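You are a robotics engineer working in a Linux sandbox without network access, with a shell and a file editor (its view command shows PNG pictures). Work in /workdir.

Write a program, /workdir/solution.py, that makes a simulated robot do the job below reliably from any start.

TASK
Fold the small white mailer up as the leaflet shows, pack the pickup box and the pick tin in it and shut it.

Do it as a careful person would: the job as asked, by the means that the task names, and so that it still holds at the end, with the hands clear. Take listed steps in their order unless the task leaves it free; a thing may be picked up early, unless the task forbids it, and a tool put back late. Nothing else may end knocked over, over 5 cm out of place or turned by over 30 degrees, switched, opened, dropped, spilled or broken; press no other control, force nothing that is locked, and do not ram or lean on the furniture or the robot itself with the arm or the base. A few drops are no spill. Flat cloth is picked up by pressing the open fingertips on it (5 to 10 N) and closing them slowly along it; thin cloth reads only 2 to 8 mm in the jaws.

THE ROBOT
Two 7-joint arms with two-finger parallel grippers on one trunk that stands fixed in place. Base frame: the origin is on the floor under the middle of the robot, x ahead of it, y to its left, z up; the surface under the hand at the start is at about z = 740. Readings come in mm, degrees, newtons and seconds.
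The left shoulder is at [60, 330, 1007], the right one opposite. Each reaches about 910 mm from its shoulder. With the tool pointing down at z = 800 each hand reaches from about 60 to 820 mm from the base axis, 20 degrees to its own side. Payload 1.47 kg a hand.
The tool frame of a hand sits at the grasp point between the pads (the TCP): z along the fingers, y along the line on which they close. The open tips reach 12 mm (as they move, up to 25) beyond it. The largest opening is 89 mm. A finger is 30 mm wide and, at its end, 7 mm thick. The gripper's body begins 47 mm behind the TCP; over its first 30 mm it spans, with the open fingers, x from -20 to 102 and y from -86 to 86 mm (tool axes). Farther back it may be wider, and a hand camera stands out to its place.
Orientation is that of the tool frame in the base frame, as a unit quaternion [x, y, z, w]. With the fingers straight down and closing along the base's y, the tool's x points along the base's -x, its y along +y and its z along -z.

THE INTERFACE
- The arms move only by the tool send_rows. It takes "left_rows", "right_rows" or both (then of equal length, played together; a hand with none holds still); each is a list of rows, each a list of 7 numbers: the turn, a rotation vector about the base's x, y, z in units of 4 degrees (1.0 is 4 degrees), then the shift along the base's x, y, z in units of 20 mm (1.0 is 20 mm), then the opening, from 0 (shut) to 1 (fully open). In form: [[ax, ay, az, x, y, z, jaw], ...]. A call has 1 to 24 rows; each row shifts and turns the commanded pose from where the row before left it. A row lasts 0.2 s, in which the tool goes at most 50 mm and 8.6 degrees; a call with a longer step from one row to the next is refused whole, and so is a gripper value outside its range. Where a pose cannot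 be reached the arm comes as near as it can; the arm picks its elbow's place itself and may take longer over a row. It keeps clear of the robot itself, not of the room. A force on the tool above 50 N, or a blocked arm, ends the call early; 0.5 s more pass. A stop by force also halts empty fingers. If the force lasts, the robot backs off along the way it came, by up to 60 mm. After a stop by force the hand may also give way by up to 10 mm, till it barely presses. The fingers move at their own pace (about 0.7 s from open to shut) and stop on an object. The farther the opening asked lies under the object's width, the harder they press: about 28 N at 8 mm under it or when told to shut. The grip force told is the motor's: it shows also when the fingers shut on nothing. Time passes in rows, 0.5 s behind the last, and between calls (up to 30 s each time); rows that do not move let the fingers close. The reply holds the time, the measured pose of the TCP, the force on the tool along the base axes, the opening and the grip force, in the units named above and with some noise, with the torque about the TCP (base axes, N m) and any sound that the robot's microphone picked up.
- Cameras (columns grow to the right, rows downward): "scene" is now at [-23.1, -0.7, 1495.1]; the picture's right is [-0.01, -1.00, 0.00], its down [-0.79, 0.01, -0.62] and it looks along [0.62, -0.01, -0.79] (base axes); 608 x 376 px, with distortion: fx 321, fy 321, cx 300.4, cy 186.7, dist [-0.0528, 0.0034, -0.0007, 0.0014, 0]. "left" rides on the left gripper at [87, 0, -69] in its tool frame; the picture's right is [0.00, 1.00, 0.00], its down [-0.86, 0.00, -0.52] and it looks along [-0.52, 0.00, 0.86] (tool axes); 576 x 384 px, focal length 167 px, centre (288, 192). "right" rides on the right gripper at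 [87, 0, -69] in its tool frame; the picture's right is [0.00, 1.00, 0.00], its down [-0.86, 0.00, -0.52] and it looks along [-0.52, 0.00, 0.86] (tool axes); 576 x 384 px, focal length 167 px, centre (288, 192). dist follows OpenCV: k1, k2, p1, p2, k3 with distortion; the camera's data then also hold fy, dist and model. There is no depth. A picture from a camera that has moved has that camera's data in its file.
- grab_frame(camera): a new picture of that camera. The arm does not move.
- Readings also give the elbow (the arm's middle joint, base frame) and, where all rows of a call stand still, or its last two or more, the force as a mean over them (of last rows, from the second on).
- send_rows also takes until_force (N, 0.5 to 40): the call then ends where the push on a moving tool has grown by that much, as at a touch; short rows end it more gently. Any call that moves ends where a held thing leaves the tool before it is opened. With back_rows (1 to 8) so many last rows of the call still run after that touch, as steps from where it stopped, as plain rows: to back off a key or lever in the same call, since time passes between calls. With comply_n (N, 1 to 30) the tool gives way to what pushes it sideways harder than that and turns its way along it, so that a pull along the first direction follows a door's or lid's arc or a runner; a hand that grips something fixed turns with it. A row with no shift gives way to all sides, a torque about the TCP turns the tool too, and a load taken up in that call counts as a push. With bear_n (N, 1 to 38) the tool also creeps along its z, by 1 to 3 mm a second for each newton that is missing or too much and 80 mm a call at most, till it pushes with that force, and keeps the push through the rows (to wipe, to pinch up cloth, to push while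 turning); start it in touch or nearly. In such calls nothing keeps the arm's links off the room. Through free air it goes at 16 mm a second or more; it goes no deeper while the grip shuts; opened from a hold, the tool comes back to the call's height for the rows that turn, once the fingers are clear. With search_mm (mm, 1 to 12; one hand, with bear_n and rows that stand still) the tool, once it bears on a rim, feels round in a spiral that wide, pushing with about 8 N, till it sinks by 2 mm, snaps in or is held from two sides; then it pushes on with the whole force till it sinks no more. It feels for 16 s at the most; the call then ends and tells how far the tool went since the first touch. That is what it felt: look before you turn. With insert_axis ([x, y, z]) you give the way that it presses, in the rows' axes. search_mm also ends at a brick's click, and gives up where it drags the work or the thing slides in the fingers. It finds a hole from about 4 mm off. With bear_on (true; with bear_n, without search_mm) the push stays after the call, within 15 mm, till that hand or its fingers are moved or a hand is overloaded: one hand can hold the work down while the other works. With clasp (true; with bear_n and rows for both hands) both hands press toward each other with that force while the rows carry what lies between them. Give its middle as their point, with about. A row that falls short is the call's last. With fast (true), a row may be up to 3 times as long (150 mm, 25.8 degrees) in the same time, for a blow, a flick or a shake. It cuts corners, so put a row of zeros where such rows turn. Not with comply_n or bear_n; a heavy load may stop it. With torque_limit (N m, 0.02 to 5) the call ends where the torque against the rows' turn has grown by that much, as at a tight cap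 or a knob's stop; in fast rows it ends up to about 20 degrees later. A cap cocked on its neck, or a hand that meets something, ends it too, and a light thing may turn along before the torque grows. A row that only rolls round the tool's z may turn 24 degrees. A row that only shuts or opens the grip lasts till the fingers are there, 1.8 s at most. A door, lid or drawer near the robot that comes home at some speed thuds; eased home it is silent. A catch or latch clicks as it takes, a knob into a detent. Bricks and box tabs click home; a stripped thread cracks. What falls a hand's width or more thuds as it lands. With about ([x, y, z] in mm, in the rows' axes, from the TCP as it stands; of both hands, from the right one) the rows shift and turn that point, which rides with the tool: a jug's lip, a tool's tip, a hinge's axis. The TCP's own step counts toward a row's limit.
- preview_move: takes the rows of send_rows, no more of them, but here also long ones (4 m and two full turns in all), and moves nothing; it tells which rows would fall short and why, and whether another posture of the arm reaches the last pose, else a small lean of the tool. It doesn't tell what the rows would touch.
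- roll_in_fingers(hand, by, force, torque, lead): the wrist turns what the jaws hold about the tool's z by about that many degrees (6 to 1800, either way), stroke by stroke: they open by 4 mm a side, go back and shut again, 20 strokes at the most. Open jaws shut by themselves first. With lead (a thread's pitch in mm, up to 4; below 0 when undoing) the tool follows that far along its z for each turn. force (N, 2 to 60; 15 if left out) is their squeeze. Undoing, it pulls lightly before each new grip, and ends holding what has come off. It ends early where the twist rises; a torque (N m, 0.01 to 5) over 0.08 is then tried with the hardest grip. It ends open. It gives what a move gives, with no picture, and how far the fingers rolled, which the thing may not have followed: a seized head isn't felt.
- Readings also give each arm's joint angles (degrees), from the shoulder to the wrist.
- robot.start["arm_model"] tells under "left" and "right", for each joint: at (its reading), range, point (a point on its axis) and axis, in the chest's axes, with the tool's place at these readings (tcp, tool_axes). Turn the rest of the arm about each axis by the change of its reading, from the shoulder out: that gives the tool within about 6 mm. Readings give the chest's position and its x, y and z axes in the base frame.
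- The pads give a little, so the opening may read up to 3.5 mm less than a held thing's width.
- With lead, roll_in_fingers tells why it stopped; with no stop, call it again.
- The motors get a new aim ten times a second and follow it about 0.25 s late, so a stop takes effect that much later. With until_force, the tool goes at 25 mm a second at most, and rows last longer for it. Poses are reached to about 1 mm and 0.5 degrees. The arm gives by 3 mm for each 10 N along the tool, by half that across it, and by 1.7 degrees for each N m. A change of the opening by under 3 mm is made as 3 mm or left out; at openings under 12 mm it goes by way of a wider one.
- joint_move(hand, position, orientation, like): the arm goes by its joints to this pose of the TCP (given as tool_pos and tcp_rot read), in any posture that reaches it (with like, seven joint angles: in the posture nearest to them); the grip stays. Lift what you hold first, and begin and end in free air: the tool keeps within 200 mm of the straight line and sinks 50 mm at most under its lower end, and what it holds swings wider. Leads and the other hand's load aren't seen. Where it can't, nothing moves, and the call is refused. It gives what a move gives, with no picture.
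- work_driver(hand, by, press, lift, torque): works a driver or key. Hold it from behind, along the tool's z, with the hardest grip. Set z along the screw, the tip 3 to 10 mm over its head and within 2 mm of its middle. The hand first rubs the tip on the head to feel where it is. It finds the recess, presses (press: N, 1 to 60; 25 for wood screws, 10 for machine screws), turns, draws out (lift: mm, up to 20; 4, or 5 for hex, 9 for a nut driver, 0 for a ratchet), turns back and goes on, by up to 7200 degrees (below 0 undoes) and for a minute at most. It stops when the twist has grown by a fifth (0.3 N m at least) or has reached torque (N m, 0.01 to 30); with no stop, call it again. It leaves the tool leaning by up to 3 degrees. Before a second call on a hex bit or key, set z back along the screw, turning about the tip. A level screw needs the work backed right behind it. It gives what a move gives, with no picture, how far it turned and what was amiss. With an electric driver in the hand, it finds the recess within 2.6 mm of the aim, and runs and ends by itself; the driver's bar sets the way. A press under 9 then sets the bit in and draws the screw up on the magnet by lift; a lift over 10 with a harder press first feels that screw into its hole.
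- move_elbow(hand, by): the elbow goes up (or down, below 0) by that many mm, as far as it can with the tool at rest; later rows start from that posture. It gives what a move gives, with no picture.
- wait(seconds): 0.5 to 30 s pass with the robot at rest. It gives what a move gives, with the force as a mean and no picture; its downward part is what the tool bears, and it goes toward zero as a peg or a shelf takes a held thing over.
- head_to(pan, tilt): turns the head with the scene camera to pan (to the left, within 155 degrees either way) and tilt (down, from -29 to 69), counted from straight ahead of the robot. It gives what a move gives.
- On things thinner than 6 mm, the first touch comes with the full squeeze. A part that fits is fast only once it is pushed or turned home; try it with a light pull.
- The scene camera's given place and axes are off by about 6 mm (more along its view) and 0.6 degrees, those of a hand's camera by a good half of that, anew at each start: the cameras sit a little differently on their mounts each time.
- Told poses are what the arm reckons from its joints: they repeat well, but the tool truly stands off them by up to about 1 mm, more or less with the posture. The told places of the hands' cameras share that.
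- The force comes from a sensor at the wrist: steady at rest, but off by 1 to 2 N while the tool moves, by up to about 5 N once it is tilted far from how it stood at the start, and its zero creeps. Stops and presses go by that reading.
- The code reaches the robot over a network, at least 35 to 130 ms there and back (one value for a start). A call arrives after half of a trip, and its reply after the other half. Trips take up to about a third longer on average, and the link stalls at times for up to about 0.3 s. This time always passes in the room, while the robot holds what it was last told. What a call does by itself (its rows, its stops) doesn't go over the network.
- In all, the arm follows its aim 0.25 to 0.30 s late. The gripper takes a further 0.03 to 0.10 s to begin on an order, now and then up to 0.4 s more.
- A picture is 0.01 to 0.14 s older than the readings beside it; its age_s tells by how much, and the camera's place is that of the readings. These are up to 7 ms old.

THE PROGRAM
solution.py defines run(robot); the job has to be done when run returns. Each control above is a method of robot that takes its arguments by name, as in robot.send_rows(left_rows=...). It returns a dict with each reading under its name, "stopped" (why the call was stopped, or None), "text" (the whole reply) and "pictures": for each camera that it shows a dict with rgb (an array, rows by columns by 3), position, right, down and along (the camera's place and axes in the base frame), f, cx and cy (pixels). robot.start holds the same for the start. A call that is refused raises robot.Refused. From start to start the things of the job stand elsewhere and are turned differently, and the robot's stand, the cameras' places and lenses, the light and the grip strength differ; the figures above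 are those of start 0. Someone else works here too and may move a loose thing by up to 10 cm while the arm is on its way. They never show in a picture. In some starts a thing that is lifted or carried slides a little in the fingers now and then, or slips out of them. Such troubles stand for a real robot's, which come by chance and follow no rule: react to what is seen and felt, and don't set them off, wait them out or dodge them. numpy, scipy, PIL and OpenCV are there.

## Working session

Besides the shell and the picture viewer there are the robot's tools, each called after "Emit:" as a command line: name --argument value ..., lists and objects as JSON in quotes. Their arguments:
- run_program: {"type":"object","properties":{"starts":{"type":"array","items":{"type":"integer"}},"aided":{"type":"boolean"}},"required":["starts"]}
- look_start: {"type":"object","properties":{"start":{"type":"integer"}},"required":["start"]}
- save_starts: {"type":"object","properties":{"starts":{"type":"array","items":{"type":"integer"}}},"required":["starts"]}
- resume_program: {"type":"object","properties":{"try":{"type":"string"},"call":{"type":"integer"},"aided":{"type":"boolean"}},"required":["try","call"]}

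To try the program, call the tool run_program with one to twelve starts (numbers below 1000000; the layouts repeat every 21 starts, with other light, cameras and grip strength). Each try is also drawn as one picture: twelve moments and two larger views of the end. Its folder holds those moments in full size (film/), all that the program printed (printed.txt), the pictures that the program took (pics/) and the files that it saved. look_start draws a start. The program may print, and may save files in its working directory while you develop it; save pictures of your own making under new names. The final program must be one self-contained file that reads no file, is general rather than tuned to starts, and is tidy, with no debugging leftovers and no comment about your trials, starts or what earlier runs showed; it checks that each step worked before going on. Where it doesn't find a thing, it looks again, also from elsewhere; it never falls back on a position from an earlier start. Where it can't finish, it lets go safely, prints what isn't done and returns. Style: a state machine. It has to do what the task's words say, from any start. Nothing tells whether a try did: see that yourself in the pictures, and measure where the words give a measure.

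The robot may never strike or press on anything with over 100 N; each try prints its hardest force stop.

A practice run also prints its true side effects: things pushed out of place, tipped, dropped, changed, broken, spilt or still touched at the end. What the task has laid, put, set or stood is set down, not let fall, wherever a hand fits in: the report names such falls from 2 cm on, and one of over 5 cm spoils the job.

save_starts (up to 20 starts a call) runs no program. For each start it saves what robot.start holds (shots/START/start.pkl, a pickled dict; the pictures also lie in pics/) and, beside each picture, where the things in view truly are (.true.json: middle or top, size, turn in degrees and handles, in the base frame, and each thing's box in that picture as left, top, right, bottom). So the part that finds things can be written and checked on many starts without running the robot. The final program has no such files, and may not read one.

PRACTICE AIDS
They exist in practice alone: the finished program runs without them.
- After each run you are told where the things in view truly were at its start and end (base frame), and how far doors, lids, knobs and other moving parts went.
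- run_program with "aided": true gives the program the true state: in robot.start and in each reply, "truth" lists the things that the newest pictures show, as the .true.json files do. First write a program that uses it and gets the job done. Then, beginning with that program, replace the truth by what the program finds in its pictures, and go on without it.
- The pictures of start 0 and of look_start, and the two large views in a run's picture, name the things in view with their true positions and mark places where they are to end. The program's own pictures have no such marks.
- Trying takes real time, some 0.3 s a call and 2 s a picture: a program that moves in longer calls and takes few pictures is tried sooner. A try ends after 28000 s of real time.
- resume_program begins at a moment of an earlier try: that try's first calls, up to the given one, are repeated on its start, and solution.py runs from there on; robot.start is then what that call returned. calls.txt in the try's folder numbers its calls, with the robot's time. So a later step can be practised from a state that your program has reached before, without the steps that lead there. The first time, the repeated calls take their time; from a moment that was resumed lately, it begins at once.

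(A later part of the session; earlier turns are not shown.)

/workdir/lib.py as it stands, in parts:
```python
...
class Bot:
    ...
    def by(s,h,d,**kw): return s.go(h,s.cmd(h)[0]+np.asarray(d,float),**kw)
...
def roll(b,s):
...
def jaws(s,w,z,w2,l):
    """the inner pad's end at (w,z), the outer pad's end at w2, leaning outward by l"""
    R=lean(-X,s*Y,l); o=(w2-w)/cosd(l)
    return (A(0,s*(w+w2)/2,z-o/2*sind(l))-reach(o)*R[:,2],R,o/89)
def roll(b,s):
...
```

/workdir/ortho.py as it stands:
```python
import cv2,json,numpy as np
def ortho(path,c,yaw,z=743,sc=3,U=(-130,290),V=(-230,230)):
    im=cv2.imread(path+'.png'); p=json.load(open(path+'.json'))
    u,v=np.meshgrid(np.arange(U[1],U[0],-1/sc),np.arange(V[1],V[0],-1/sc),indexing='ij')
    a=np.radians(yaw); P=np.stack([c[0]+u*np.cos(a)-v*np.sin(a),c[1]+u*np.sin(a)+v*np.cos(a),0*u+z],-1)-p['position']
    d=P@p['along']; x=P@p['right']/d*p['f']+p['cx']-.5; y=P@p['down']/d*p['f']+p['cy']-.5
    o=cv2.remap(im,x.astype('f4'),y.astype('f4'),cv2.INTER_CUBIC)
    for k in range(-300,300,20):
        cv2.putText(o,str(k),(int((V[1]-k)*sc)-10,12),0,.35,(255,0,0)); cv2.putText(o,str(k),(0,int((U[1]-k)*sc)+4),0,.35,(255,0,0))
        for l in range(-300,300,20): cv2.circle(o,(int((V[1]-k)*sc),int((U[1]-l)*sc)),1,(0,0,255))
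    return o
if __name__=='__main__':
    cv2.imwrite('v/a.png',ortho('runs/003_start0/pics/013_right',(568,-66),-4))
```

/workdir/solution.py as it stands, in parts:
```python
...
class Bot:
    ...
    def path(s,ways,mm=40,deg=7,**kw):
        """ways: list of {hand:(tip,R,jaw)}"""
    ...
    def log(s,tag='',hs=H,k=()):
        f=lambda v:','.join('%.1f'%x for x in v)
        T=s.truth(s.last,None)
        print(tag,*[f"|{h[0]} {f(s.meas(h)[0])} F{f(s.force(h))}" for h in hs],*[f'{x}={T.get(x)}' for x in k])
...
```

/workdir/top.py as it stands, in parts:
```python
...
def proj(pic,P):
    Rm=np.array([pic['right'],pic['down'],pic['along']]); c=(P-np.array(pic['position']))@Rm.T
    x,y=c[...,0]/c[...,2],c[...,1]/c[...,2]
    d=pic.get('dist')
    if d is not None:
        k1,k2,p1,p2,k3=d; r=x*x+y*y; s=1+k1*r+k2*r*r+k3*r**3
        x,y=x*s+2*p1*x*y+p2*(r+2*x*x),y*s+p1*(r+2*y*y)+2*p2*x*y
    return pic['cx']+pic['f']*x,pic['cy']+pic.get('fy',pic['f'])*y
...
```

View /workdir/v/a.png

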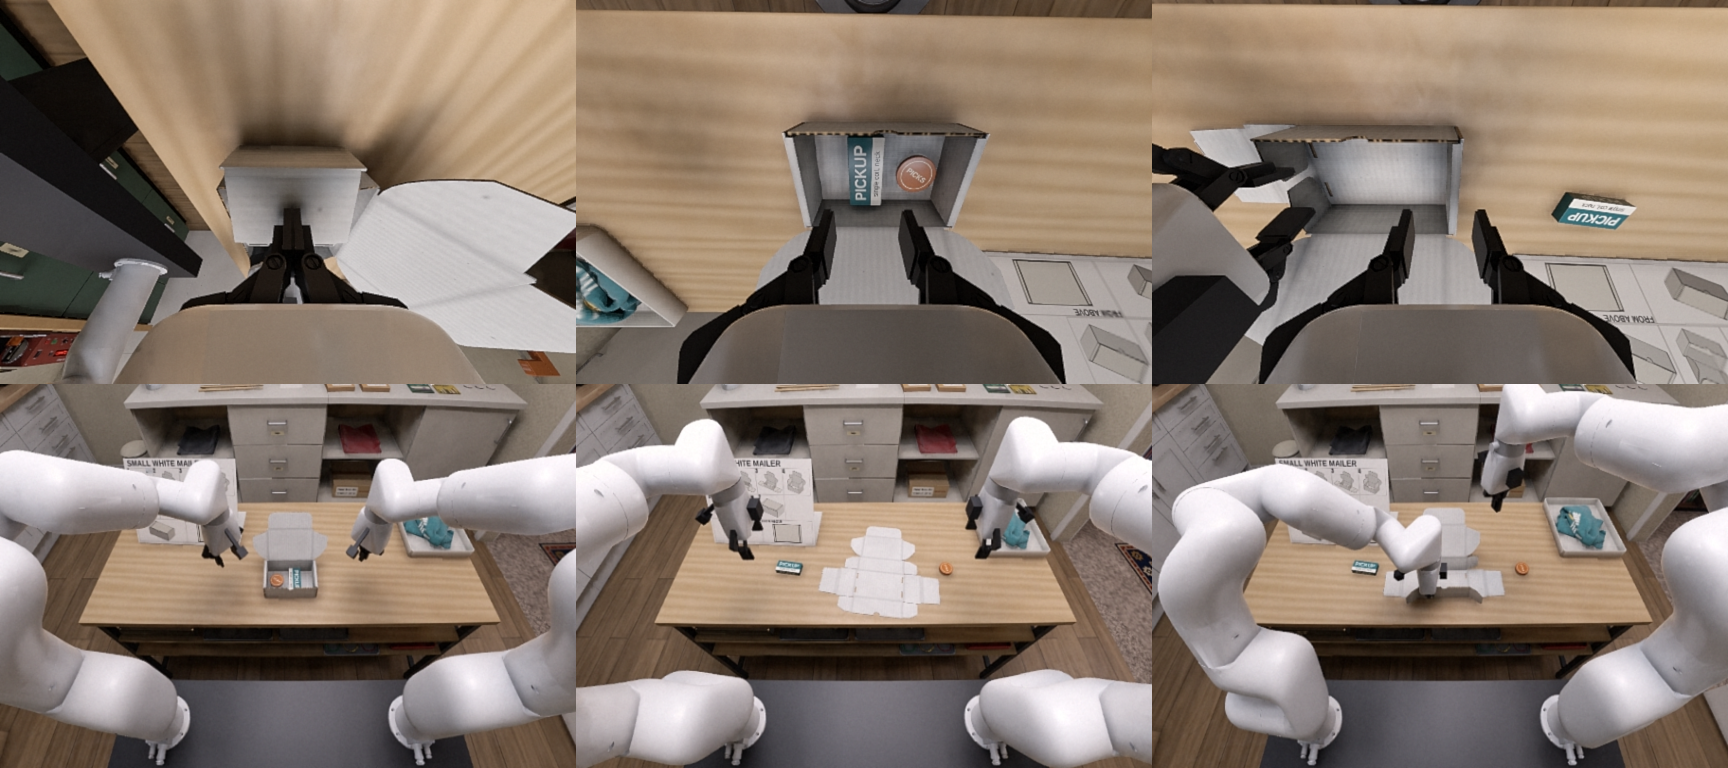

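```bash
cd /workdir && cat > js.py <<'E'
import pickle,sys,glob,numpy as np
np.set_printoptions(precision=0,suppress=True,linewidth=200)
for n in sys.argv[2:]:
    d=sorted(glob.glob(f'runs/{n}*'))[0]; f=open(d+'/rec.pkl','rb'); R=[]
    while True:
        try: R.append(pickle.load(f))
        except EOFError: break
    for p,_,r in R[::int(sys.argv[1])]:
        print(n,'%.0f'%r['time_s'],*[h[0]+' '+' '.join('%4.0f'%x for x in r[h+'_joint angles'])+' el '+' '.join('%4.0f'%x for x in r[h+'_elbow']) for h in('left','right')])
E
python3 js.py 4 022 025 027 028 030 034 037 038 041 044; python3 - <<'E'
import pickle
s=pickle.load(open('/workdir/shots/16/start.pkl','rb'))
print(s['arm_model']['left']); print(s.keys()); print(s['text'][:1500])
E
```

```text
022 16 l   18   16   13  136   -8   29  121 el  178  279 1275 r   16   22   -0  126   -0   32   22 el  211 -288 1260
022 25 l    5   14   32  143   51    7  100 el  169  292 1282 r   21   24  -12  115    6   42   71 el  219 -280 1254
022 34 l   -0   19   39  142   59    0   91 el  193  298 1272 r   26   16  -12  114    3   51   78 el  179 -283 1276
022 43 l   -0   19   39  142   59    0   91 el  192  298 1272 r   13   28    4  115   36   46   55 el  239 -284 1240
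022 49 l    0   18   39  143   59    0   91 el  191  297 1272 r   28   22    5  118   26   38   78 el  197 -250 1259
022 54 l   -0   18   39  143   59    1   91 el  191  297 1272 r   15   25    6  116   34   48   60 el  222 -281 1252
025 24 l  -37   22   75  145   65   -4   -9 el  188  363 1274 r   16   24   -6  114    4   42  -18 el  221 -291 1254
025 30 l  -34   46   72  145   55  -23  -14 el  272  414 1198 r   17   28   -5  117    4   36  -15 el  235 -280 1242
025 40 l  -34   46   72  146   55  -23  -14 el  271  414 1199 r    3   21    6  109   36   66  -36 el  214 -317 1262
025 50 l  -34   46   72  146   55  -24  -14 el  272  415 1197 r    8   29   10  114   47   55  -42 el  244 -296 1238
025 55 l  -35   47   72  146   54  -24  -14 el  273  417 1196 r   24   26    8  117   35   39  -22 el  216 -251 1248
027 63 l  -16    2   40  144   -3   35   52 el  118  311 1298 r   27   16   15   88   -4   76   17 el  169 -258 1275
027 68 l  -16    2   40  144   -2   35   52 el  117  311 1298 r   31   32   10  109   -9   38   20 el  226 -220 1228
027 73 l  -10   15   34  140  -19   30   67 el  182  321 1278 r   31   32   10  109   -9   38   20 el  227 -221 1228
027 80 l  -15    2   37  163  125   33  -72 el  117  312 1299 r   30   32   10  109   -9   38   20 el  227 -221 1228
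027 86 l  -14   26   62  135  109  -13  -46 el  217  320 1260 r   30   32   10  109   -9   38   20 el  227 -221 1228
028 87 l  -13   26   62  135  109  -13  -45 el  217  318 1260 r   30   32   10  109   -9   38   20 el  227 -221 1228
028 97 l   13   15   35  143   75   -0   -4 el  167  275 1279 r   30   32   10  109   -9   38   20 el  227 -221 1228
028 104 l   -3   -6   34  161  118   28  -54 el   73  301 1303 r   30   32   10  109   -9   38   20 el  227 -221 1228
030 118 l  -10    6   37  130   23   39  100 el  136  311 1294 r   16    4   -2  112    0   63  103 el  132 -312 1295
030 130 l   -1   27   33  128    9   19  110 el  232  305 1249 r   -9   -6   24  149   66   24   47 el   78 -311 1304
030 142 l  -14    5   39  129   23   41   98 el  132  314 1295 r   -1   23   31  130   17   22  101 el  216 -306 1260
030 150 l   21   35   30  114  104  -34   19 el  242  231 1220 r   -1   24   31  131   17   19  100 el  219 -306 1257
030 162 l -111  -25  126  135   36   36   78 el  153  204 1260 r   -1   24   31  131   17   19  100 el  219 -306 1257
030 170 l -120  -13  130  134   58   48   58 el  144  264 1285 r   -1   24   30  131   17   19  101 el  219 -306 1257
030 175 l -102  -29  133  118   36   44   98 el  133  167 1245 r   -1   24   30  131   17   19  100 el  219 -306 1257
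034 161 l -105   -8  117  133   38   47   75 el  121  281 1294 r   -1   24   31  132   17   18  100 el  219 -306 1257
034 168 l -106  -24  123  134   33   38   82 el  143  205 1264 r   -1   24   31  132   17   18  100 el  218 -306 1258
034 180 l  -79  -51   99  117   57   67  174 el   68   91 1184 r   12   17   17  125   -9   39  125 el  189 -286 1272
034 187 l  -86  -48  107  122   73   60  161 el   92   99 1192 r   12   16   18  125   -8   39  125 el  183 -287 1275
034 192 l  -83  -55  106  118   63   62  170 el   80   77 1162 r   12   16   18  126   -8   39  126 el  183 -287 1274
037 189 l  -79  -51   99  117   57   67  174 el   68   91 1184 r   12   16   18  125   -8   40  126 el  182 -287 1275
037 197 l  -84  -56  108  118   65   61  170 el   83   74 1158 r   13   16   17  125   -9   39  126 el  181 -287 1275
037 201 l  -84  -56  108  117   65   61  171 el   82   73 1155 r   13   16   18  125   -9   40  126 el  181 -287 1275
038 205 l  -78  -51   97  117   56   68  173 el   65   92 1186 r    8    5   17  125   -2   50  116 el  133 -303 1294
038 209 l  -80  -52  100  119   60   65  172 el   68   87 1179 r    8    5   17  125   -2   50  116 el  133 -303 1294
038 220 l  -79  -52  100  119   60   65  172 el   67   87 1178 r    8   12   23  123   -7   47  125 el  163 -296 1284
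038 230 l  -79  -52  100  119   60   65  172 el   67   87 1179 r   86   38  -59  122   48   47  174 el  119 -131 1221
038 236 l  -79  -52  100  119   60   65  172 el   67   87 1179 r   97   39  -75  122   46   57  174 el   85 -129 1225
038 242 l  -64  -23   75  122   24   66   89 el   61  216 1282 r  121   19 -112  124   20   65   87 el   61 -239 1290
041 255 l    3   21    3  126   -2   33  -90 el  214  319 1262 r    1   20    2  128   -2   32 -131 el  210 -325 1264
041 270 l   20   22   23  106  -10   54 -132 el  199  258 1260 r    3   -2    9  132    0   50 -122 el  100 -319 1302
041 283 l  -10   27   17  120   78   66 -141 el  239  347 1244 r   -6   27   12  121   80   68 -143 el  239 -337 1245
041 291 l   -9   28   19  120   80   65 -142 el  243  343 1242 r   -6   28   12  120   80   68 -143 el  241 -338 1243
041 302 l   10   38   19   80   24   80  -65 el  274  277 1207 r  -14   28    6  119   70   78 -144 el  238 -369 1243
041 312 l    3   20   54  147   45  -40 -100 el  188  280 1271 r   13   45    2   92   53   69  -25 el  296 -271 1178
044 292 l  -10   28   18  120   80   65 -142 el  242  344 1242 r   -6   28   12  120   80   68 -143 el  241 -338 1243
044 302 l   26   24   11   84    2   80  -54 el  207  247 1252 r   -6   28   12  120   80   68 -143 el  241 -338 1243
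044 313 l   28   18   11  105   -2   58  -50 el  180  255 1269 r   14   45    2   91   53   69  -25 el  297 -270 1177
044 318 l   47   10    3  136  -84   32   34 el  128  254 1287 r   14   45    2   91   53   69  -25 el  297 -270 1177
044 325 l   26    6   14  112   -2   62  -48 el  128  282 1293 r   12   44    2   92   52   70  -25 el  294 -277 1183
{'at': [39.51, -12.1, -13.47, 123.59, -3.0, 68.23, -152.58], 'range': [[-175.0, 175.0], [-116.0, 118.0], [-175.0, 175.0], [-3.0, 181.0], [-175.0, 175.0], [-95.0, 178.0], [-175.0, 175.0]], 'point': [[60.0, 330.0, 0.0], [60.0, 330.0, 0.0], [12.6, 369.1, 286.5], [58.9, 346.8, 297.2], [368.5, 190.5, 241.9], [368.5, 190.5, 241.9], [435.9, 155.5, 144.9]], 'axis': [[0.0, 0.0, -1.0], [0.6363, 0.7715, 0.0], [0.1618, -0.1334, -0.9778], [0.4431, 0.8952, -0.0488], [-0.824, 0.4281, 0.3711], [0.4609, 0.8874, -0.0003], [0.0003, 0.0002, 1.0]], 'slides': [False, False, False, False, False, False, False], 'tcp': [435.9, 155.4, -4.9], 'tool_axes': [[-1.0, 0.0005, 0.0003], [0.0005, 1.0, -0.0002], [-0.0003, -0.0002, -1.0]]}
dict_keys(['stopped', 'text', 'time_s', 'left_tool_pos', 'left_tcp_rot', 'left_contact_force', 'left_moment', 'left_width', 'left_grip_force', 'left_joint angles', 'left_elbow', 'right_tool_pos', 'right_tcp_rot', 'right_contact_force', 'right_moment', 'right_width', 'right_grip_force', 'right_joint angles', 'right_elbow', 'chest position', 'chest axes', 'head pan, tilt', 'pictures', 'arm_model'])
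time_s: 0.0
left_tool_pos: [436.0, 155.2, 1002.3]
left_tcp_rot: [0.001, 1.0, 0.0, 0.0]
left_contact_force: [0.0, 0.0, 0.0]
left_moment: [0.0, 0.0, 0.0]
left_width: 88.9
left_grip_force: 0.1
left_joint angles: [39.5, -12.1, -13.5, 123.6, -3.0, 68.2, -152.6]
left_elbow: [58.9, 347.0, 1304.0]
right_tool_pos: [406.1, -222.1, 1039.3]
right_tcp_rot: [0.001, 1.0, 0.0, 0.0]
right_contact_force: [0.0, 0.0, 0.0]
right_moment: [0.0, 0.0, 0.0]
right_width: 88.9
right_grip_force: 0.0
right_joint angles: [78.0, -36.5, -46.2, 125.9, -25.8, 82.1, -138.1]
right_elbow: [66.9, -480.0, 1264.0]
chest position: [-0.0, 0.1, 1007.0]
chest axes: [[1.0, -0.0004, 0.0], [0.0004, 1.0, 0.0], [0.0, 0.0, 1.0]]
head pan, tilt: [-15.5, 43.1]
```

```bash
cd /workdir
python3 - <<'E'
import json,glob,pickle,numpy as np,cv2
from top import proj
np.set_printoptions(precision=2,suppress=True,linewidth=200)
for s in range(0,21):
    st=pickle.load(open(f'shots/{s}/start.pkl','rb')); T={}
    for f in glob.glob(f'shots/{s}/pics/*.true.json'):
        for t in json.load(open(f))['things']: T[t['name']]=t
    m=T['small white mailer']; o=[s,m['foot_top_z'][0]]
    for c in ('scene','left','right'):
        p=st['pictures'][c]; im=p['rgb'].astype(float)+2
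        def col(P,r,q):
            G=np.array([[P[0]+a,P[1]+b,P[2]] for a in np.linspace(-r,r,9) for b in np.linspace(-r,r,9)]); u,v=proj(p,G)
            if u.min()<0 or v.min()<0 or u.max()>im.shape[1]-1 or v.max()>im.shape[0]-1: return np.nan
            x=im[v.astype(int),u.astype(int)]; return np.percentile(np.log(x[:,0]/x[:,2]),q)
        t=col(np.array(T['pick tin']['centre'])+[-70,-30,-8],12,50)
        o.append(np.array([t,col(m['centre'],30,50)-t,col(np.array(T['pick tin']['centre'])+[0,0,8],12,50)-t,col(np.array(T['pickup box']['centre'])+[0,0,10],15,25)-t]))
    print(*o)
print({k:v for k,v in p.items() if k!='rgb'})
E
python3 - <<'E'
import sys; sys.path.insert(0,'/workdir')
import os; os.chdir('/workdir')
from ortho import *
cv2.imwrite('v/a.png',ortho('runs/003_start0/pics/013_right',(568,-66),-4,sc=2.6))
E
```

```text
0 740.0 [ 0.48 -0.42  0.39 -0.62] [nan nan nan nan] [ 0.48 -0.4   0.43 -0.65]
1 740.0 [ 0.39 -0.32  0.46 -0.63] [ 0.34 -0.35  0.42 -0.49] [ 0.3  -0.31  0.58 -0.49]
2 740.0 [ 0.47 -0.42  0.46 -0.64] [ 0.45 -0.38  0.36 -0.77] [ 0.42 -0.39  0.34 -0.55]
3 740.0 [ 0.49 -0.41  0.36 -0.69] [ 0.34 -0.43  0.51 -0.84] [ 0.43 -0.41  0.34 -0.62]
4 740.0 [ 0.53 -0.39  0.32 -0.62] [ 0.47 -0.4   0.37 -0.63] [ 0.44 -0.37  0.45 -0.57]
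5 740.0 [ 0.45 -0.36  0.42 -0.61] [ 0.46 -0.37  0.37 -0.49] [ 0.41 -0.34  0.38 -0.47]
6 740.0 [ 0.38 -0.39  0.28 -0.73] [nan nan nan nan] [ 0.37 -0.39  0.48 -0.66]
7 740.0 [ 0.54 -0.42  0.54 -0.5 ] [ 0.47 -0.41  0.38 -0.6 ] [ 0.45 -0.39  0.35 -0.68]
8 740.0 [ 0.54 -0.46  0.4  -0.68] [ 0.5  -0.44  0.34 -0.84] [ 0.61 -0.43  0.59 -0.65]
9 740.0 [ 0.5  -0.39  0.44 -0.65] [ 0.51 -0.43  0.41 -0.59] [ 0.53 -0.39  0.7  -0.62]
10 740.0 [ 0.54 -0.42  0.42 -0.67] [ 0.51 -0.43  0.21 -0.51] [ 0.5  -0.4   0.62   nan]
11 740.0 [ 0.42 -0.4   0.53 -0.67] [nan nan nan nan] [ 0.39 -0.39  0.58 -0.66]
12 740.0 [ 0.6  -0.44  0.38 -0.69] [ 0.54 -0.44  0.58 -0.73] [ 0.5  -0.43  0.3  -0.54]
13 740.0 [ 0.49 -0.36  0.45 -0.69] [nan nan nan nan] [ 0.4  -0.34  0.39 -0.48]
14 740.0 [ 0.42 -0.37  0.57 -0.73] [ 0.47 -0.4   0.51 -0.63] [ 0.55 -0.37  0.49 -0.55]
15 740.0 [ 0.59 -0.43  0.51 -0.7 ] [ 0.57 -0.42  0.28 -0.6 ] [ 0.48 -0.41  0.31 -0.55]
16 740.0 [ 0.36 -0.34  0.41 -0.64] [ 0.36 -0.34  0.27 -0.56] [ 0.33 -0.31  0.48 -0.54]
17 740.0 [ 0.37 -0.36  0.45 -0.51] [ 0.35 -0.4   0.34 -0.63] [ 0.44 -0.37  0.45 -0.51]
18 740.0 [ 0.41 -0.38  0.45 -0.62] [ 0.41 -0.4   0.41 -0.8 ] [ 0.41 -0.39  0.46 -0.61]
19 740.0 [ 0.36 -0.37  0.44 -0.62] [ 0.44 -0.36  0.35 -0.48] [ 0.41 -0.36  0.57 -0.56]
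20 740.0 [ 0.35 -0.38  0.4  -0.63] [ 0.42 -0.36  0.28 -0.5 ] [ 0.39 -0.36  0.58 -0.66]
{'position': array([ 364.7,  -99.4, 1114.7]), 'right': array([-0.,  1., -0.]), 'down': array([0.86, 0.  , 0.52]), 'along': array([ 0.52, -0.  , -0.86]), 'f': 166.9, 'cx': 288.0, 'cy': 192.0, 'age_s': 0.034}
```

View /workdir/v/a.png

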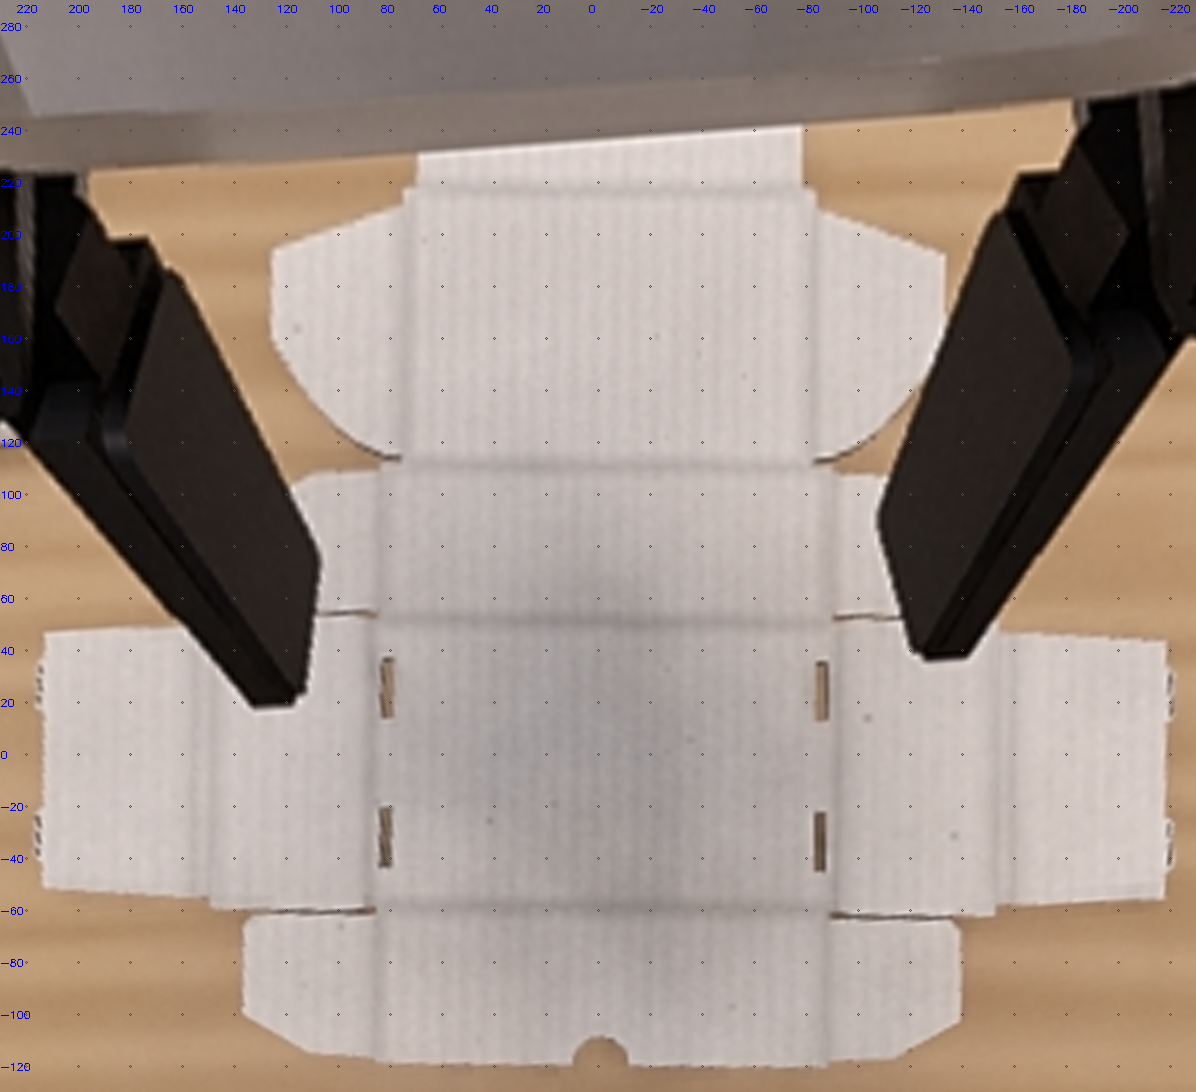

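```bash
mkdir -p /workdir/src && cd /workdir/src && cat > p1_base.py <<'E'
"""Folds the small white mailer as its leaflet shows, packs the pickup box and the pick tin, and shuts it.

Lengths are in mm, angles in degrees, forces in N. Most moves are written in the mailer's frame: its origin
lies on the table under the middle of the base, u (x) points to the lid, v (y) to the left and z up;
w is the distance from the middle toward the side that is being worked on.
"""
import math
import re
from collections import Counter
from enum import Enum, auto
from typing import NamedTuple

import cv2
import numpy as np
from scipy.optimize import least_squares
from scipy.spatial.transform import Rotation

TABLE = 740.0
X, Y, Z = np.eye(3)
LEFT, RIGHT = 1, -1
HANDS = (LEFT, RIGHT)
NAME = {LEFT: "left", RIGHT: "right"}


class Setback(Exception):
    """A step did not work out."""


def require(condition, complaint):
    if not condition:
        raise Setback(complaint)


# ---------------------------------------------------------------- geometry

def vec(*values):
    return np.array(values, float)


def unit(v):
    return np.asarray(v, float) / np.linalg.norm(v)


def sind(angle):
    return math.sin(math.radians(angle))


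def cosd(angle):
    return math.cos(math.radians(angle))


def wrap(angle, period=360):
    return (angle + period / 2) % period - period / 2


def heading(angle):
    return vec(cosd(angle), sind(angle), 0)


def turn(axis, angle):
    return cv2.Rodrigues(unit(axis) * math.radians(angle))[0]


class Place(NamedTuple):
    """A frame that lies on the table."""
    x: float
    y: float
    yaw: float = 0.0

    @property
    def axes(self):
        return turn(Z, self.yaw)

    def to_base(self, points):
        return np.asarray(points, float) @ self.axes.T + vec(self.x, self.y, TABLE)

    def to_local(self, points):
        return (np.asarray(points, float) - vec(self.x, self.y, TABLE)) @ self.axes

    def toward(self, other, share):
        return Place(self.x + share * (other.x - self.x), self.y + share * (other.y - self.y),
                     self.yaw + share * wrap(other.yaw - self.yaw))

    def distance(self, other):
        return math.hypot(other.x - self.x, other.y - self.y)


# ---------------------------------------------------------------- the things

CARD = 3.0
RIM = 62.0


def mailer_cut():
    """The blank's panels: name -> (parent, point on the crease, direction of the crease, outline when flat)."""
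    def across(half):
        return half + [(u, -v) for u, v in reversed(half)]

    cut = {
        "base": (None, None, None, across([(-54, 88.2), (54, 88.2)])),
        "front": ("base", (-54, 0), Y, across([(-101.5, 0.1), (-104.5, 8), (-112.4, 11), (-112.4, 85), (-54, 85)])),
        "back": ("base", (54, 0), -Y, across([(54, 85), (113.2, 85)])),
        "lid": ("back", (113.2, 0), -Y, across([(113.2, 77.2), (218, 77.2)])),
        "flap": ("lid", (218, 0), -Y, across([(218, 72), (254, 72), (265, 66), (270, 55)])),
    }
    ear = [(56.5, 85), (110, 85), (109.5, 108), (96, 133), (56.5, 133)]
    wing = [(114, 77.2), (116, 88), (122, 100), (132, 111), (146, 121), (159, 126), (192, 126), (210, 77.2)]
    for s in HANDS:
        for name, parent, w, outline in (
                ("front ear", "front", 85, [(-u, v) for u, v in ear]),
                ("back ear", "back", 85, ear),
                ("wing", "lid", 77.2, wing),
                ("outer", "base", 88.2, [(-56, 88.2), (56, 88.2), (56, 147.2), (-56, 147.2)]),
                ("top", ("outer", s), 147.2, [(-52, 147.2), (52, 147.2), (52, 154.1), (-52, 154.1)]),
                ("inner", ("top", s), 154.1, [(-52, 154.1), (52, 154.1), (48, 209.4), (-48, 209.4)])):
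            cut[name, s] = (parent, (0, s * w), s * X, [(u, s * v) for u, v in outline])
    return cut


CUT = mailer_cut()


class Face(NamedTuple):
    """A flat face of a thing. The edges of a firm one are known well enough to measure the thing's place by."""
    corners: np.ndarray
    normal: np.ndarray
    firm: bool = True


def mailer_faces(folds, loose=()):
    """Both faces of each panel, with the creases bent by the angles in folds. Loose panels may stand otherwise."""
    poses, faces = {}, []
    for name, (parent, point, axis, outline) in CUT.items():
        rot, shift, firm = poses.get(parent, (np.eye(3), vec(0, 0, CARD / 2), True))
        if folds.get(name):
            bend, pivot = turn(axis, folds[name]), vec(*point, 0)
            rot, shift = rot @ bend, rot @ (pivot - bend @ pivot) + shift
        firm = firm and name not in loose
        poses[name] = rot, shift, firm
        middle = np.c_[outline, np.zeros(len(outline))] @ rot.T + shift
        faces += [Face(middle + side * CARD / 2 * rot[:, 2], side * rot[:, 2], firm) for side in (1, -1)]
    return faces


def prism_faces(outline, height):
    low = np.c_[outline, np.zeros(len(outline))]
    high = low + height * Z
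    return [Face(high, Z)] + [Face(np.array([low[i - 1], low[i], high[i], high[i - 1]]),
                                   unit(np.cross(low[i] - low[i - 1], Z))) for i in range(len(low))]


class Item(NamedTuple):
    """A thing to be packed. Its own x runs along the fingers' width, its y across the jaws."""
    name: str
    faces: list
    tint: tuple  # range of its warmth, see View
    width: float
    radius: float
    yaws: tuple  # the turns in which it looks different


BOX = Item("pickup box", prism_faces([(46, 21), (-46, 21), (-46, -21), (46, -21)], 19), (-9, -0.25), 42, 50,
           tuple(range(-180, 0, 10)))
TIN = Item("pick tin", prism_faces([25 * heading(a)[:2] for a in range(0, 360, 15)], 16), (0.2, 9), 50, 25, (0,))
CARD_TINT = (-9, -0.2)

E
cat > p3_eyes.py <<'E'

# ---------------------------------------------------------------- seeing

class Chart:
    """A grid over the table's plane; rows run along x and columns along y."""

    def __init__(self, x_range, y_range, cell):
        self.low, self.cell = vec(x_range[0], y_range[0]), cell
        self.x, self.y = np.meshgrid(np.arange(*x_range, cell), np.arange(*y_range, cell), indexing="ij")
        self.points = np.stack([self.x, self.y, np.full(self.x.shape, TABLE)], -1)

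    def cells(self, points):
        return ((np.asarray(points)[..., :2] - self.low) / self.cell)[..., ::-1]

    def cover(self, outlines):
        return painted(self.x.shape, [self.cells(outline) for outline in outlines])


def painted(shape, outlines):
    """A mask of the polygons, which are given as (column, row)."""
    mask = np.zeros(shape, np.uint8)
    for outline in outlines:
        cv2.fillPoly(mask, [np.round(np.clip(outline, -5000, 5000) * 16).astype(np.int32)], 1, shift=4)
    return mask


def grown(mask, cells):
    return cv2.dilate(mask, cv2.getStructuringElement(cv2.MORPH_ELLIPSE, (2 * cells + 1, 2 * cells + 1)))


def sampled(image, pixels, outside=np.nan):
    flat = np.asarray(pixels, np.float32).reshape(-1, pixels.shape[-2], 2)
    values = cv2.remap(image.astype(np.float32), flat, None, cv2.INTER_LINEAR, borderValue=outside)
    return values.reshape(pixels.shape[:-1])


class View:
    """A picture. Its warmth is log(red / blue) less that of the wooden table: card is colder, the tin warmer."""

    def __init__(self, camera, picture, mounts):
        self.camera, self.picture, self.mounts = camera, picture, mounts
        self.position = np.asarray(picture["position"], float)
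        self.axes = Rotation.from_matrix([picture["right"], picture["down"], picture["along"]]).as_matrix()
        self.rgb = cv2.GaussianBlur(picture["rgb"].astype(np.float32), (0, 0), 0.6) + 2
        self.warmth = np.log(self.rgb[..., 0] / self.rgb[..., 2])
        middle = self.project(Chart((450, 700), (-450, 450), 10).points)
        seen = sampled(self.warmth, middle)
        require(np.isfinite(seen).sum() > 100, "the table is out of the camera's view")
        self.warmth -= np.median(seen[seen > np.nanpercentile(seen, 90) - 0.15])
        self.brightness = self.rgb.max(-1) / np.nanmedian(sampled(self.rgb[..., 0], middle))
        self.dark = self.brightness < 0.27

    def project(self, points, mount=None):
        """Pixels of points in the base frame; mount tells how the camera sits off its told pose."""
        mount = self.mounts[self.camera] if mount is None else mount
        local = (points - self.position) @ (cv2.Rodrigues(np.radians(mount[3:]))[0] @ self.axes).T + mount[:3]
        depth = np.maximum(local[..., 2], 1)
        x, y = local[..., 0] / depth, local[..., 1] / depth
        lens = self.picture
        if lens.get("dist") is not None:
            k1, k2, p1, p2, k3 = lens["dist"]
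            r = np.minimum(x * x + y * y, 3)
            scale = 1 + r * (k1 + r * (k2 + r * k3))
            x, y = (x * scale + 2 * p1 * x * y + p2 * (r + 2 * x * x),
                    y * scale + p1 * (r + 2 * y * y) + 2 * p2 * x * y)
        return np.stack([lens["cx"] - 0.5 + lens["f"] * x, lens["cy"] - 0.5 + lens.get("fy", lens["f"]) * y], -1)

    def tinted(self, tint):
        return (self.warmth > tint[0]) & (self.warmth < tint[1]) & ~self.dark

    def wooden(self):
        return self.tinted((-0.16, 0.25))

    def facing(self, faces, place):
        eye = place.to_local(self.position)
        return [face for face in faces if (eye - face.corners[0]) @ face.normal > 0]

    def silhouette(self, faces, place):
        return painted(self.dark.shape, [self.project(place.to_base(face.corners)) for face in faces])

    def outline(self, faces, place):
        """Points on the firm edges that stand out against the background, and their outward normals in the picture."""
        points, ahead = [], []
        for face in self.facing(faces, place):
            for a, b in zip(face.corners, np.roll(face.corners, 1, 0)) if face.firm else ():
                count = max(1, round(np.linalg.norm(b - a) / 5))
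                points += [a + (b - a) * (k + 0.5) / count for k in range(count)]
                ahead += [unit(b - a)] * count
        points = np.array(points)
        pixels = self.project(place.to_base(points))
        along = self.project(place.to_base(points + ahead)) - pixels
        normals = along[:, ::-1] * (1, -1) / (np.linalg.norm(along, axis=1, keepdims=True) + 1e-9)
        mask = self.silhouette(self.facing(faces, place), place)
        plus, minus = (sampled(mask, pixels[:, None] + normals[:, None] * k * vec(2, 3.5, 5)[:, None]) for k in (1, -1))
        outward, inward = (plus.max(1) < 0.2) & (minus[:, 0] > 0.8), (minus.max(1) < 0.2) & (plus[:, 0] > 0.8)
        keep = outward | inward
        return points[keep], (normals * np.where(outward, 1, -1)[:, None])[keep]

    def edges(self, pixels, normals, tint, span):
        """How far out along each normal the tint gives way to the table: nan where it doesn't, inf where hidden."""
        offsets = np.arange(-span - 2, span + 2.01, 0.5)
        probes = pixels[:, None] + normals[:, None] * offsets[:, None]
        sign = 1 if tint[1] < 0 else -1
        warmth = sampled(self.warmth, probes) * sign
        rise = np.nan_to_num(warmth[:, 6:-2] - warmth[:, 2:-6])
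        rise[~(np.abs(warmth[:, 8:]) < 0.2)] = 0
        best = np.argmax(rise - 0.06 * np.abs(offsets[4:-4]) / span, 1)
        found = np.full(len(pixels), np.nan)
        for i in np.flatnonzero(rise[np.arange(len(best)), best] > 0.12):
            slope = np.diff(warmth[i, best[i]:best[i] + 9])
            if np.isfinite(slope).all():
                found[i] = np.average(offsets[best[i]:best[i] + 8] + 0.25, weights=np.maximum(slope, 0) ** 2)
        near = probes[:, np.abs(offsets) <= 3]
        found[~(sampled(self.dark, near).max(1) < 0.3)] = np.inf
        return found

    def search(self, faces, tint, near, span, yaws):
        """The place within span of near where a patch of that tint has the thing's shape, and the match (1 at best)."""
        size = max(np.abs(face.corners).max() for face in faces) * 1.2 + 40
        cell = 5 if size > 150 else 2.5
        chart = Chart((near.x - span - size, near.x + span + size), (near.y - span - size, near.y + span + size), cell)
        stencil = Chart((near.x - size, near.x + size), (near.y - size, near.y + size), cell)
        pixels = self.project(chart.points)
        patch, table = sampled(self.tinted(tint), pixels, 0), sampled(self.wooden(), pixels, 0)
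        best = (-1, near)
        for yaw in yaws:
            place = Place(near.x, near.y, yaw)
            shape = stencil.cover([self.shadow(place.to_base(face.corners)) for face in faces])
            ring, rim = grown(shape, 4) - shape, shape & grown(1 - shape, 6)
            inside, around = (cv2.matchTemplate(image, mask.astype(np.float32) / mask.sum(), cv2.TM_CCORR)
                              for image, mask in ((patch, rim), (table, ring)))
            _, score, _, (column, row) = cv2.minMaxLoc(inside * around)
            best = max(best, (score, Place(near.x - span + row * cell, near.y - span + column * cell, yaw)))
        return best[1], best[0]

    def shadow(self, points):
        """Where the rays through these points meet the table."""
        drop = np.maximum(self.position[2] - points[:, 2:], 20)
        return self.position + (points - self.position) * (self.position[2] - TABLE) / drop


def fit(views, faces, tint, place, calibrate=False):
    """Lays the thing's outline on the edges in the views; gives its place and the share of the outline found there.

    With calibrate the cameras' mounts are fitted too, and kept if the outline is found.
    """
    mounts = dict(views[0].mounts)
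    free = sorted({view.camera for view in views}) if calibrate else []
    spread = np.array([[6, 6, 6, 0.6, 0.6, 0.6] if camera == "scene" else [3.5, 3.5, 3.5, 0.4, 0.4, 0.4]
                       for camera in free]).ravel()
    guess = np.r_[place, np.zeros(len(spread))]

    def unpack(values):
        return Place(*values[:3]), mounts | {camera: values[3 + 6 * i:9 + 6 * i] for i, camera in enumerate(free)}

    def misfit(values, marks):
        at, fitted = unpack(values)
        errors = [((view.project(at.to_base(points), fitted[view.camera]) - pixels) * normals).sum(1)
                  for view, points, pixels, normals in marks]
        return np.concatenate(errors + [values[3:] / spread * 0.5, (values[:3] - place) * 0.01])

    outlines = [view.outline(faces, place) for view in views]
    for span in (12, 8, 4, 3, 2):
        at, fitted = unpack(guess)
        marks, visible = [], 0
        for view, (points, normals) in zip(views, outlines):
            if len(points):
                pixels = view.project(at.to_base(points), fitted[view.camera])
                found = view.edges(pixels, normals, tint, span / 2 + 1 if view.camera == "scene" else span)
                good = np.isfinite(found)
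                marks.append((view, points[good], (pixels + normals * np.nan_to_num(found, posinf=0)[:, None])[good],
                              normals[good]))
                visible += np.sum(~np.isinf(found))
        if sum(len(mark[1]) for mark in marks) < 12:
            return place, 0.0
        guess = least_squares(misfit, guess, loss="cauchy", f_scale=span / 4, args=(marks,), max_nfev=15).x
    share = np.sum(np.abs(misfit(guess, marks)[:-3 - len(spread)]) < 1.3) / visible
    at, fitted = unpack(guess)
    if calibrate and share > 0.6:
        views[0].mounts.update(fitted)
    return at, share


def table_edge(view):
    """The x of the table's front edge, where the bright top begins."""
    chart = Chart((250, 620), (-350, 350), 2)
    red = sampled(view.rgb[..., 0], view.project(chart.points))
    return chart.x[2 + np.argmax(np.nanmedian(red[4:] - red[:-4], 1)), 0]

E
cd .. && cat > tv.py <<'E'
import json,glob,pickle,time,sys
exec(open('src/p1_base.py').read()+open('src/p3_eyes.py').read())
np.set_printoptions(precision=1,suppress=True,linewidth=200)
def load(s):
    st=pickle.load(open(f'shots/{s}/start.pkl','rb')); T={}
    for f in glob.glob(f'shots/{s}/pics/*.true.json'):
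        for t in json.load(open(f))['things']: T[t['name']]=t
    return st,T
if __name__=='__main__':
  for s in range(21):
    st,T=load(s); t0=time.time()
    mounts={c:np.zeros(6) for c in('scene','left','right')}
    V=[]
    for c in mounts:
        try: V.append(View(c,st['pictures'][c],mounts))
        except Setback: pass
    e=table_edge(V[0]); F=mailer_faces({})
    p,sc=V[0].search(F,CARD_TINT,Place(e+180,0),300,range(-180,180,6)); t1=time.time()
    p1,sh1=fit(V[:1],F,CARD_TINT,p)
    p2,sh=fit(V,F,CARD_TINT,p1,True); t2=time.time()
    m=T['small white mailer']; tr=vec(*m['centre'][:2],wrap(m['yaw']+90))
    o=[s,e,table_edge(V[0]),'%.2f'%sc,p-tr,p1-tr,'%.2f'%sh1,p2-tr,'%.2f'%sh]
    for it in (BOX,TIN):
        q,sc=V[0].search(it.faces,it.tint,Place(e+180,0),560,it.yaws); q2,sh=fit(V,it.faces,it.tint,q); m=T[it.name]
        o+=['|','%.2f'%sc,vec(q2.x-m['centre'][0],q2.y-m['centre'][1],wrap(q2.yaw-m['yaw'],180)*(it is BOX)),'%.2f'%sh]
    print(*o,'t %.1f %.1f %.1f'%(t1-t0,t2-t1,time.time()-t2))
E
python3 tv.py
```

```text
Traceback (most recent call last):
  File "/workdir/tv.py", line 18, in <module>
    p,sc=V[0].search(F,CARD_TINT,Place(e+180,0),300,range(-180,180,6)); t1=time.time()
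         ~~~~~~~~~~~^^^^^^^^^^^^^^^^^^^^^^^^^^^^^^^^^^^^^^^^^^^^^^^^^^
  File "<string>", line 296, in search
  File "<string>", line 296, in <genexpr>
cv2.error: OpenCV(4.12.0) /io/opencv/modules/imgproc/src/templmatch.cpp:1168: error: (-215:Assertion failed) (depth == CV_8U || depth == CV_32F) && type == _templ.type() && _img.dims() <= 2 in function 'matchTemplate'
```

```bash
cd /workdir && sed -i 's|mask.astype(np.float32) / mask.sum()|np.float32(mask / mask.sum())|' src/p3_eyes.py && python3 tv.py
```

```text
0 392 382 0.85 [14.  1. -2.] [10.6 -1.7 -0.4] 0.88 [-1.1 -5.5 -0.6] 1.00 | 0.61 [ -1.9 -11.7   1.5] 0.67 | 0.83 [-2.4 -2.7  0. ] 0.96 t 0.3 0.2 0.2
1 482 482 0.13 [  -4. -108.  -10.] [  -9.8 -108.3  -10.4] 0.18 [  16.5 -114.7  -10.3] 0.15 | 0.31 [-205.2   58.4  -12.3] 0.21 | 0.55 [-244.5 -154.1    0. ] 0.11 t 0.3 0.2 0.2
2 388 380 0.85 [10.  5. -1.] [ 6.6  3.1 -0.3] 0.99 [-2.6 -3.7  0.2] 0.99 | 0.61 [-5.2 -7.4  0.2] 0.61 | 0.83 [-2.   0.6 -0. ] 0.83 t 0.3 0.2 0.2
3 436 432 0.86 [12. -5.  0.] [ 7.  -1.9 -0.3] 0.80 [-0.8 -4.8  0.1] 1.00 | 0.58 [ -2.5 -11.3  -0.2] 0.68 | 0.77 [-1.5 -0.  -0. ] 0.70 t 0.3 0.2 0.2
4 340 336 0.74 [10. 12. -3.] [ 8.7  8.5 -0.3] 1.00 [ 4.1  6.5 -0.4] 1.00 | 0.62 [ 3.   1.  -0.7] 0.65 | 0.82 [ 3.1 10.7  0. ] 0.87 t 0.3 0.2 0.2
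5 428 430 0.80 [0. 8. 3.] [-3.1  9.2  0.7] 1.00 [-1.9  6.8 -0.2] 0.99 | 0.52 [-121.9 -160.5  -58.3] 0.49 | 0.77 [-2.  10.5 -0. ] 0.78 t 0.3 0.2 0.2
6 424 426 0.79 [-9.  7.  0.] [-10.6   6.5  -0.2] 0.98 [-5.9  3.2  0.2] 0.99 | 0.62 [-6.  -1.  -0.2] 0.70 | 0.84 [392.8 -31.4  -0. ] 0.42 t 0.3 0.2 0.2
7 442 430 0.83 [18.  2. -1.] [11.6 -3.8 -0.2] 0.65 [-1.6 -3.4 -0.3] 0.99 | 0.51 [ -82.6 -506.3   68.5] 0.38 | 0.81 [-1.5 -1.1 -0. ] 0.89 t 0.3 0.2 0.2
8 332 334 0.80 [-1. -9.  2.] [-3.1 -7.3 -0.7] 1.00 [-0.5 -6.4 -0.6] 1.00 | 0.63 [ -0.5 -10.7   1.4] 0.69 | 0.81 [-2.8 -2.9 -0. ] 0.87 t 0.3 0.2 0.2
9 424 434 0.87 [-5. -5.  0.] [-7.2 -3.5  0.3] 0.99 [1.8 2.7 0.1] 1.00 | 0.57 [ 0.7 -5.  -1.3] 0.69 | 0.78 [ 0.9  7.2 -0. ] 0.75 t 0.3 0.2 0.2
10 428 432 0.78 [ 6. -2. -1.] [-1.9 -8.5  0.1] 0.65 [ 0.4 -7.9 -0.2] 0.99 | 0.53 [-128.4 -501.3   42.6] 0.47 | 0.80 [-0.4 -4.8 -0. ] 0.67 t 0.3 0.2 0.2
11 324 330 0.78 [-3. -6.  3.] [-5.  -1.1  0.7] 0.88 [0.2 1.3 0.7] 0.99 | 0.63 [-1.9 -5.7 -4.8] 0.53 | 0.77 [ 2.1  5.8 -0. ] 0.96 t 0.3 0.2 0.2
12 376 382 0.84 [-4.  4. -1.] [-6.   4.7 -0.1] 1.00 [-0.  -5.5 -0.1] 0.99 | 0.58 [ 1.8 -8.5 -8.3] 0.45 | 0.84 [ 0.5 -0.5 -0. ] 0.74 t 0.3 0.2 0.2
13 380 386 0.87 [ 5. 11. -1.] [ 2.  11.5 -0.4] 0.88 [ 3.8 -1.9 -0.1] 0.99 | 0.54 [ 1.9 -9.  -1.5] 0.60 | 0.85 [ 2.5  1.6 -0. ] 0.79 t 0.3 0.2 0.2
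14 378 376 0.67 [-5.  0.  3.] [-5.  -1.3  0.4] 0.98 [-6.6  1.4  0.1] 0.97 | 0.57 [-6.1 -2.1 -2.6] 0.65 | 0.77 [-7.8  6.2 -0. ] 0.80 t 0.3 0.2 0.2
15 326 328 0.80 [-1. -6. -1.] [-2.8 -4.9  0.6] 0.99 [-4.1  2.9  0.3] 0.99 | 0.59 [-4.9 -0.3 -1.1] 0.65 | 0.80 [-5.8  8.6 -0. ] 0.72 t 0.3 0.2 0.2
16 330 334 0.87 [  4. -15.   1.] [  1.6 -14.6   0.4] 0.86 [ 3.1 -9.2 -0.2] 0.97 | 0.59 [  4.2 -14.8  -6.9] 0.56 | 0.82 [ 1.3 -6.  -0. ] 0.78 t 0.3 0.2 0.2
17 392 384 0.85 [18.  4. -1.] [12.3  0.6 -0.1] 0.81 [ 1.6 -4.1 -0.4] 0.98 | 0.63 [ 3.9 -7.8 10.3] 0.48 | 0.82 [ 2. -1. -0.] 0.83 t 0.3 0.2 0.2
18 342 336 0.78 [16. 10.  3.] [11.9  8.4  0.5] 0.80 [3.1 2.4 0.1] 1.00 | 0.64 [ 1.4 -1.8  1.3] 0.59 | 0.81 [ 1.7  7.2 -0. ] 0.86 t 0.3 0.2 0.2
19 428 434 0.69 [-1.  6. -2.] [-1.4  2.   0.2] 0.86 [ 1.8 -0.6 -0.4] 0.99 | 0.50 [ -67.  -124.5   85. ] 0.45 | 0.81 [381.8 -39.   -0. ] 0.40 t 0.3 0.2 0.2
20 374 382 0.82 [-9. -3.  0.] [-9.2 -3.7 -0.2] 1.00 [-2.   3.1  0.2] 1.00 | 0.59 [-1.1 -5.5 -6.8] 0.52 | 0.81 [-1.4  6.7 -0. ] 0.84 t 0.3 0.2 0.2
```

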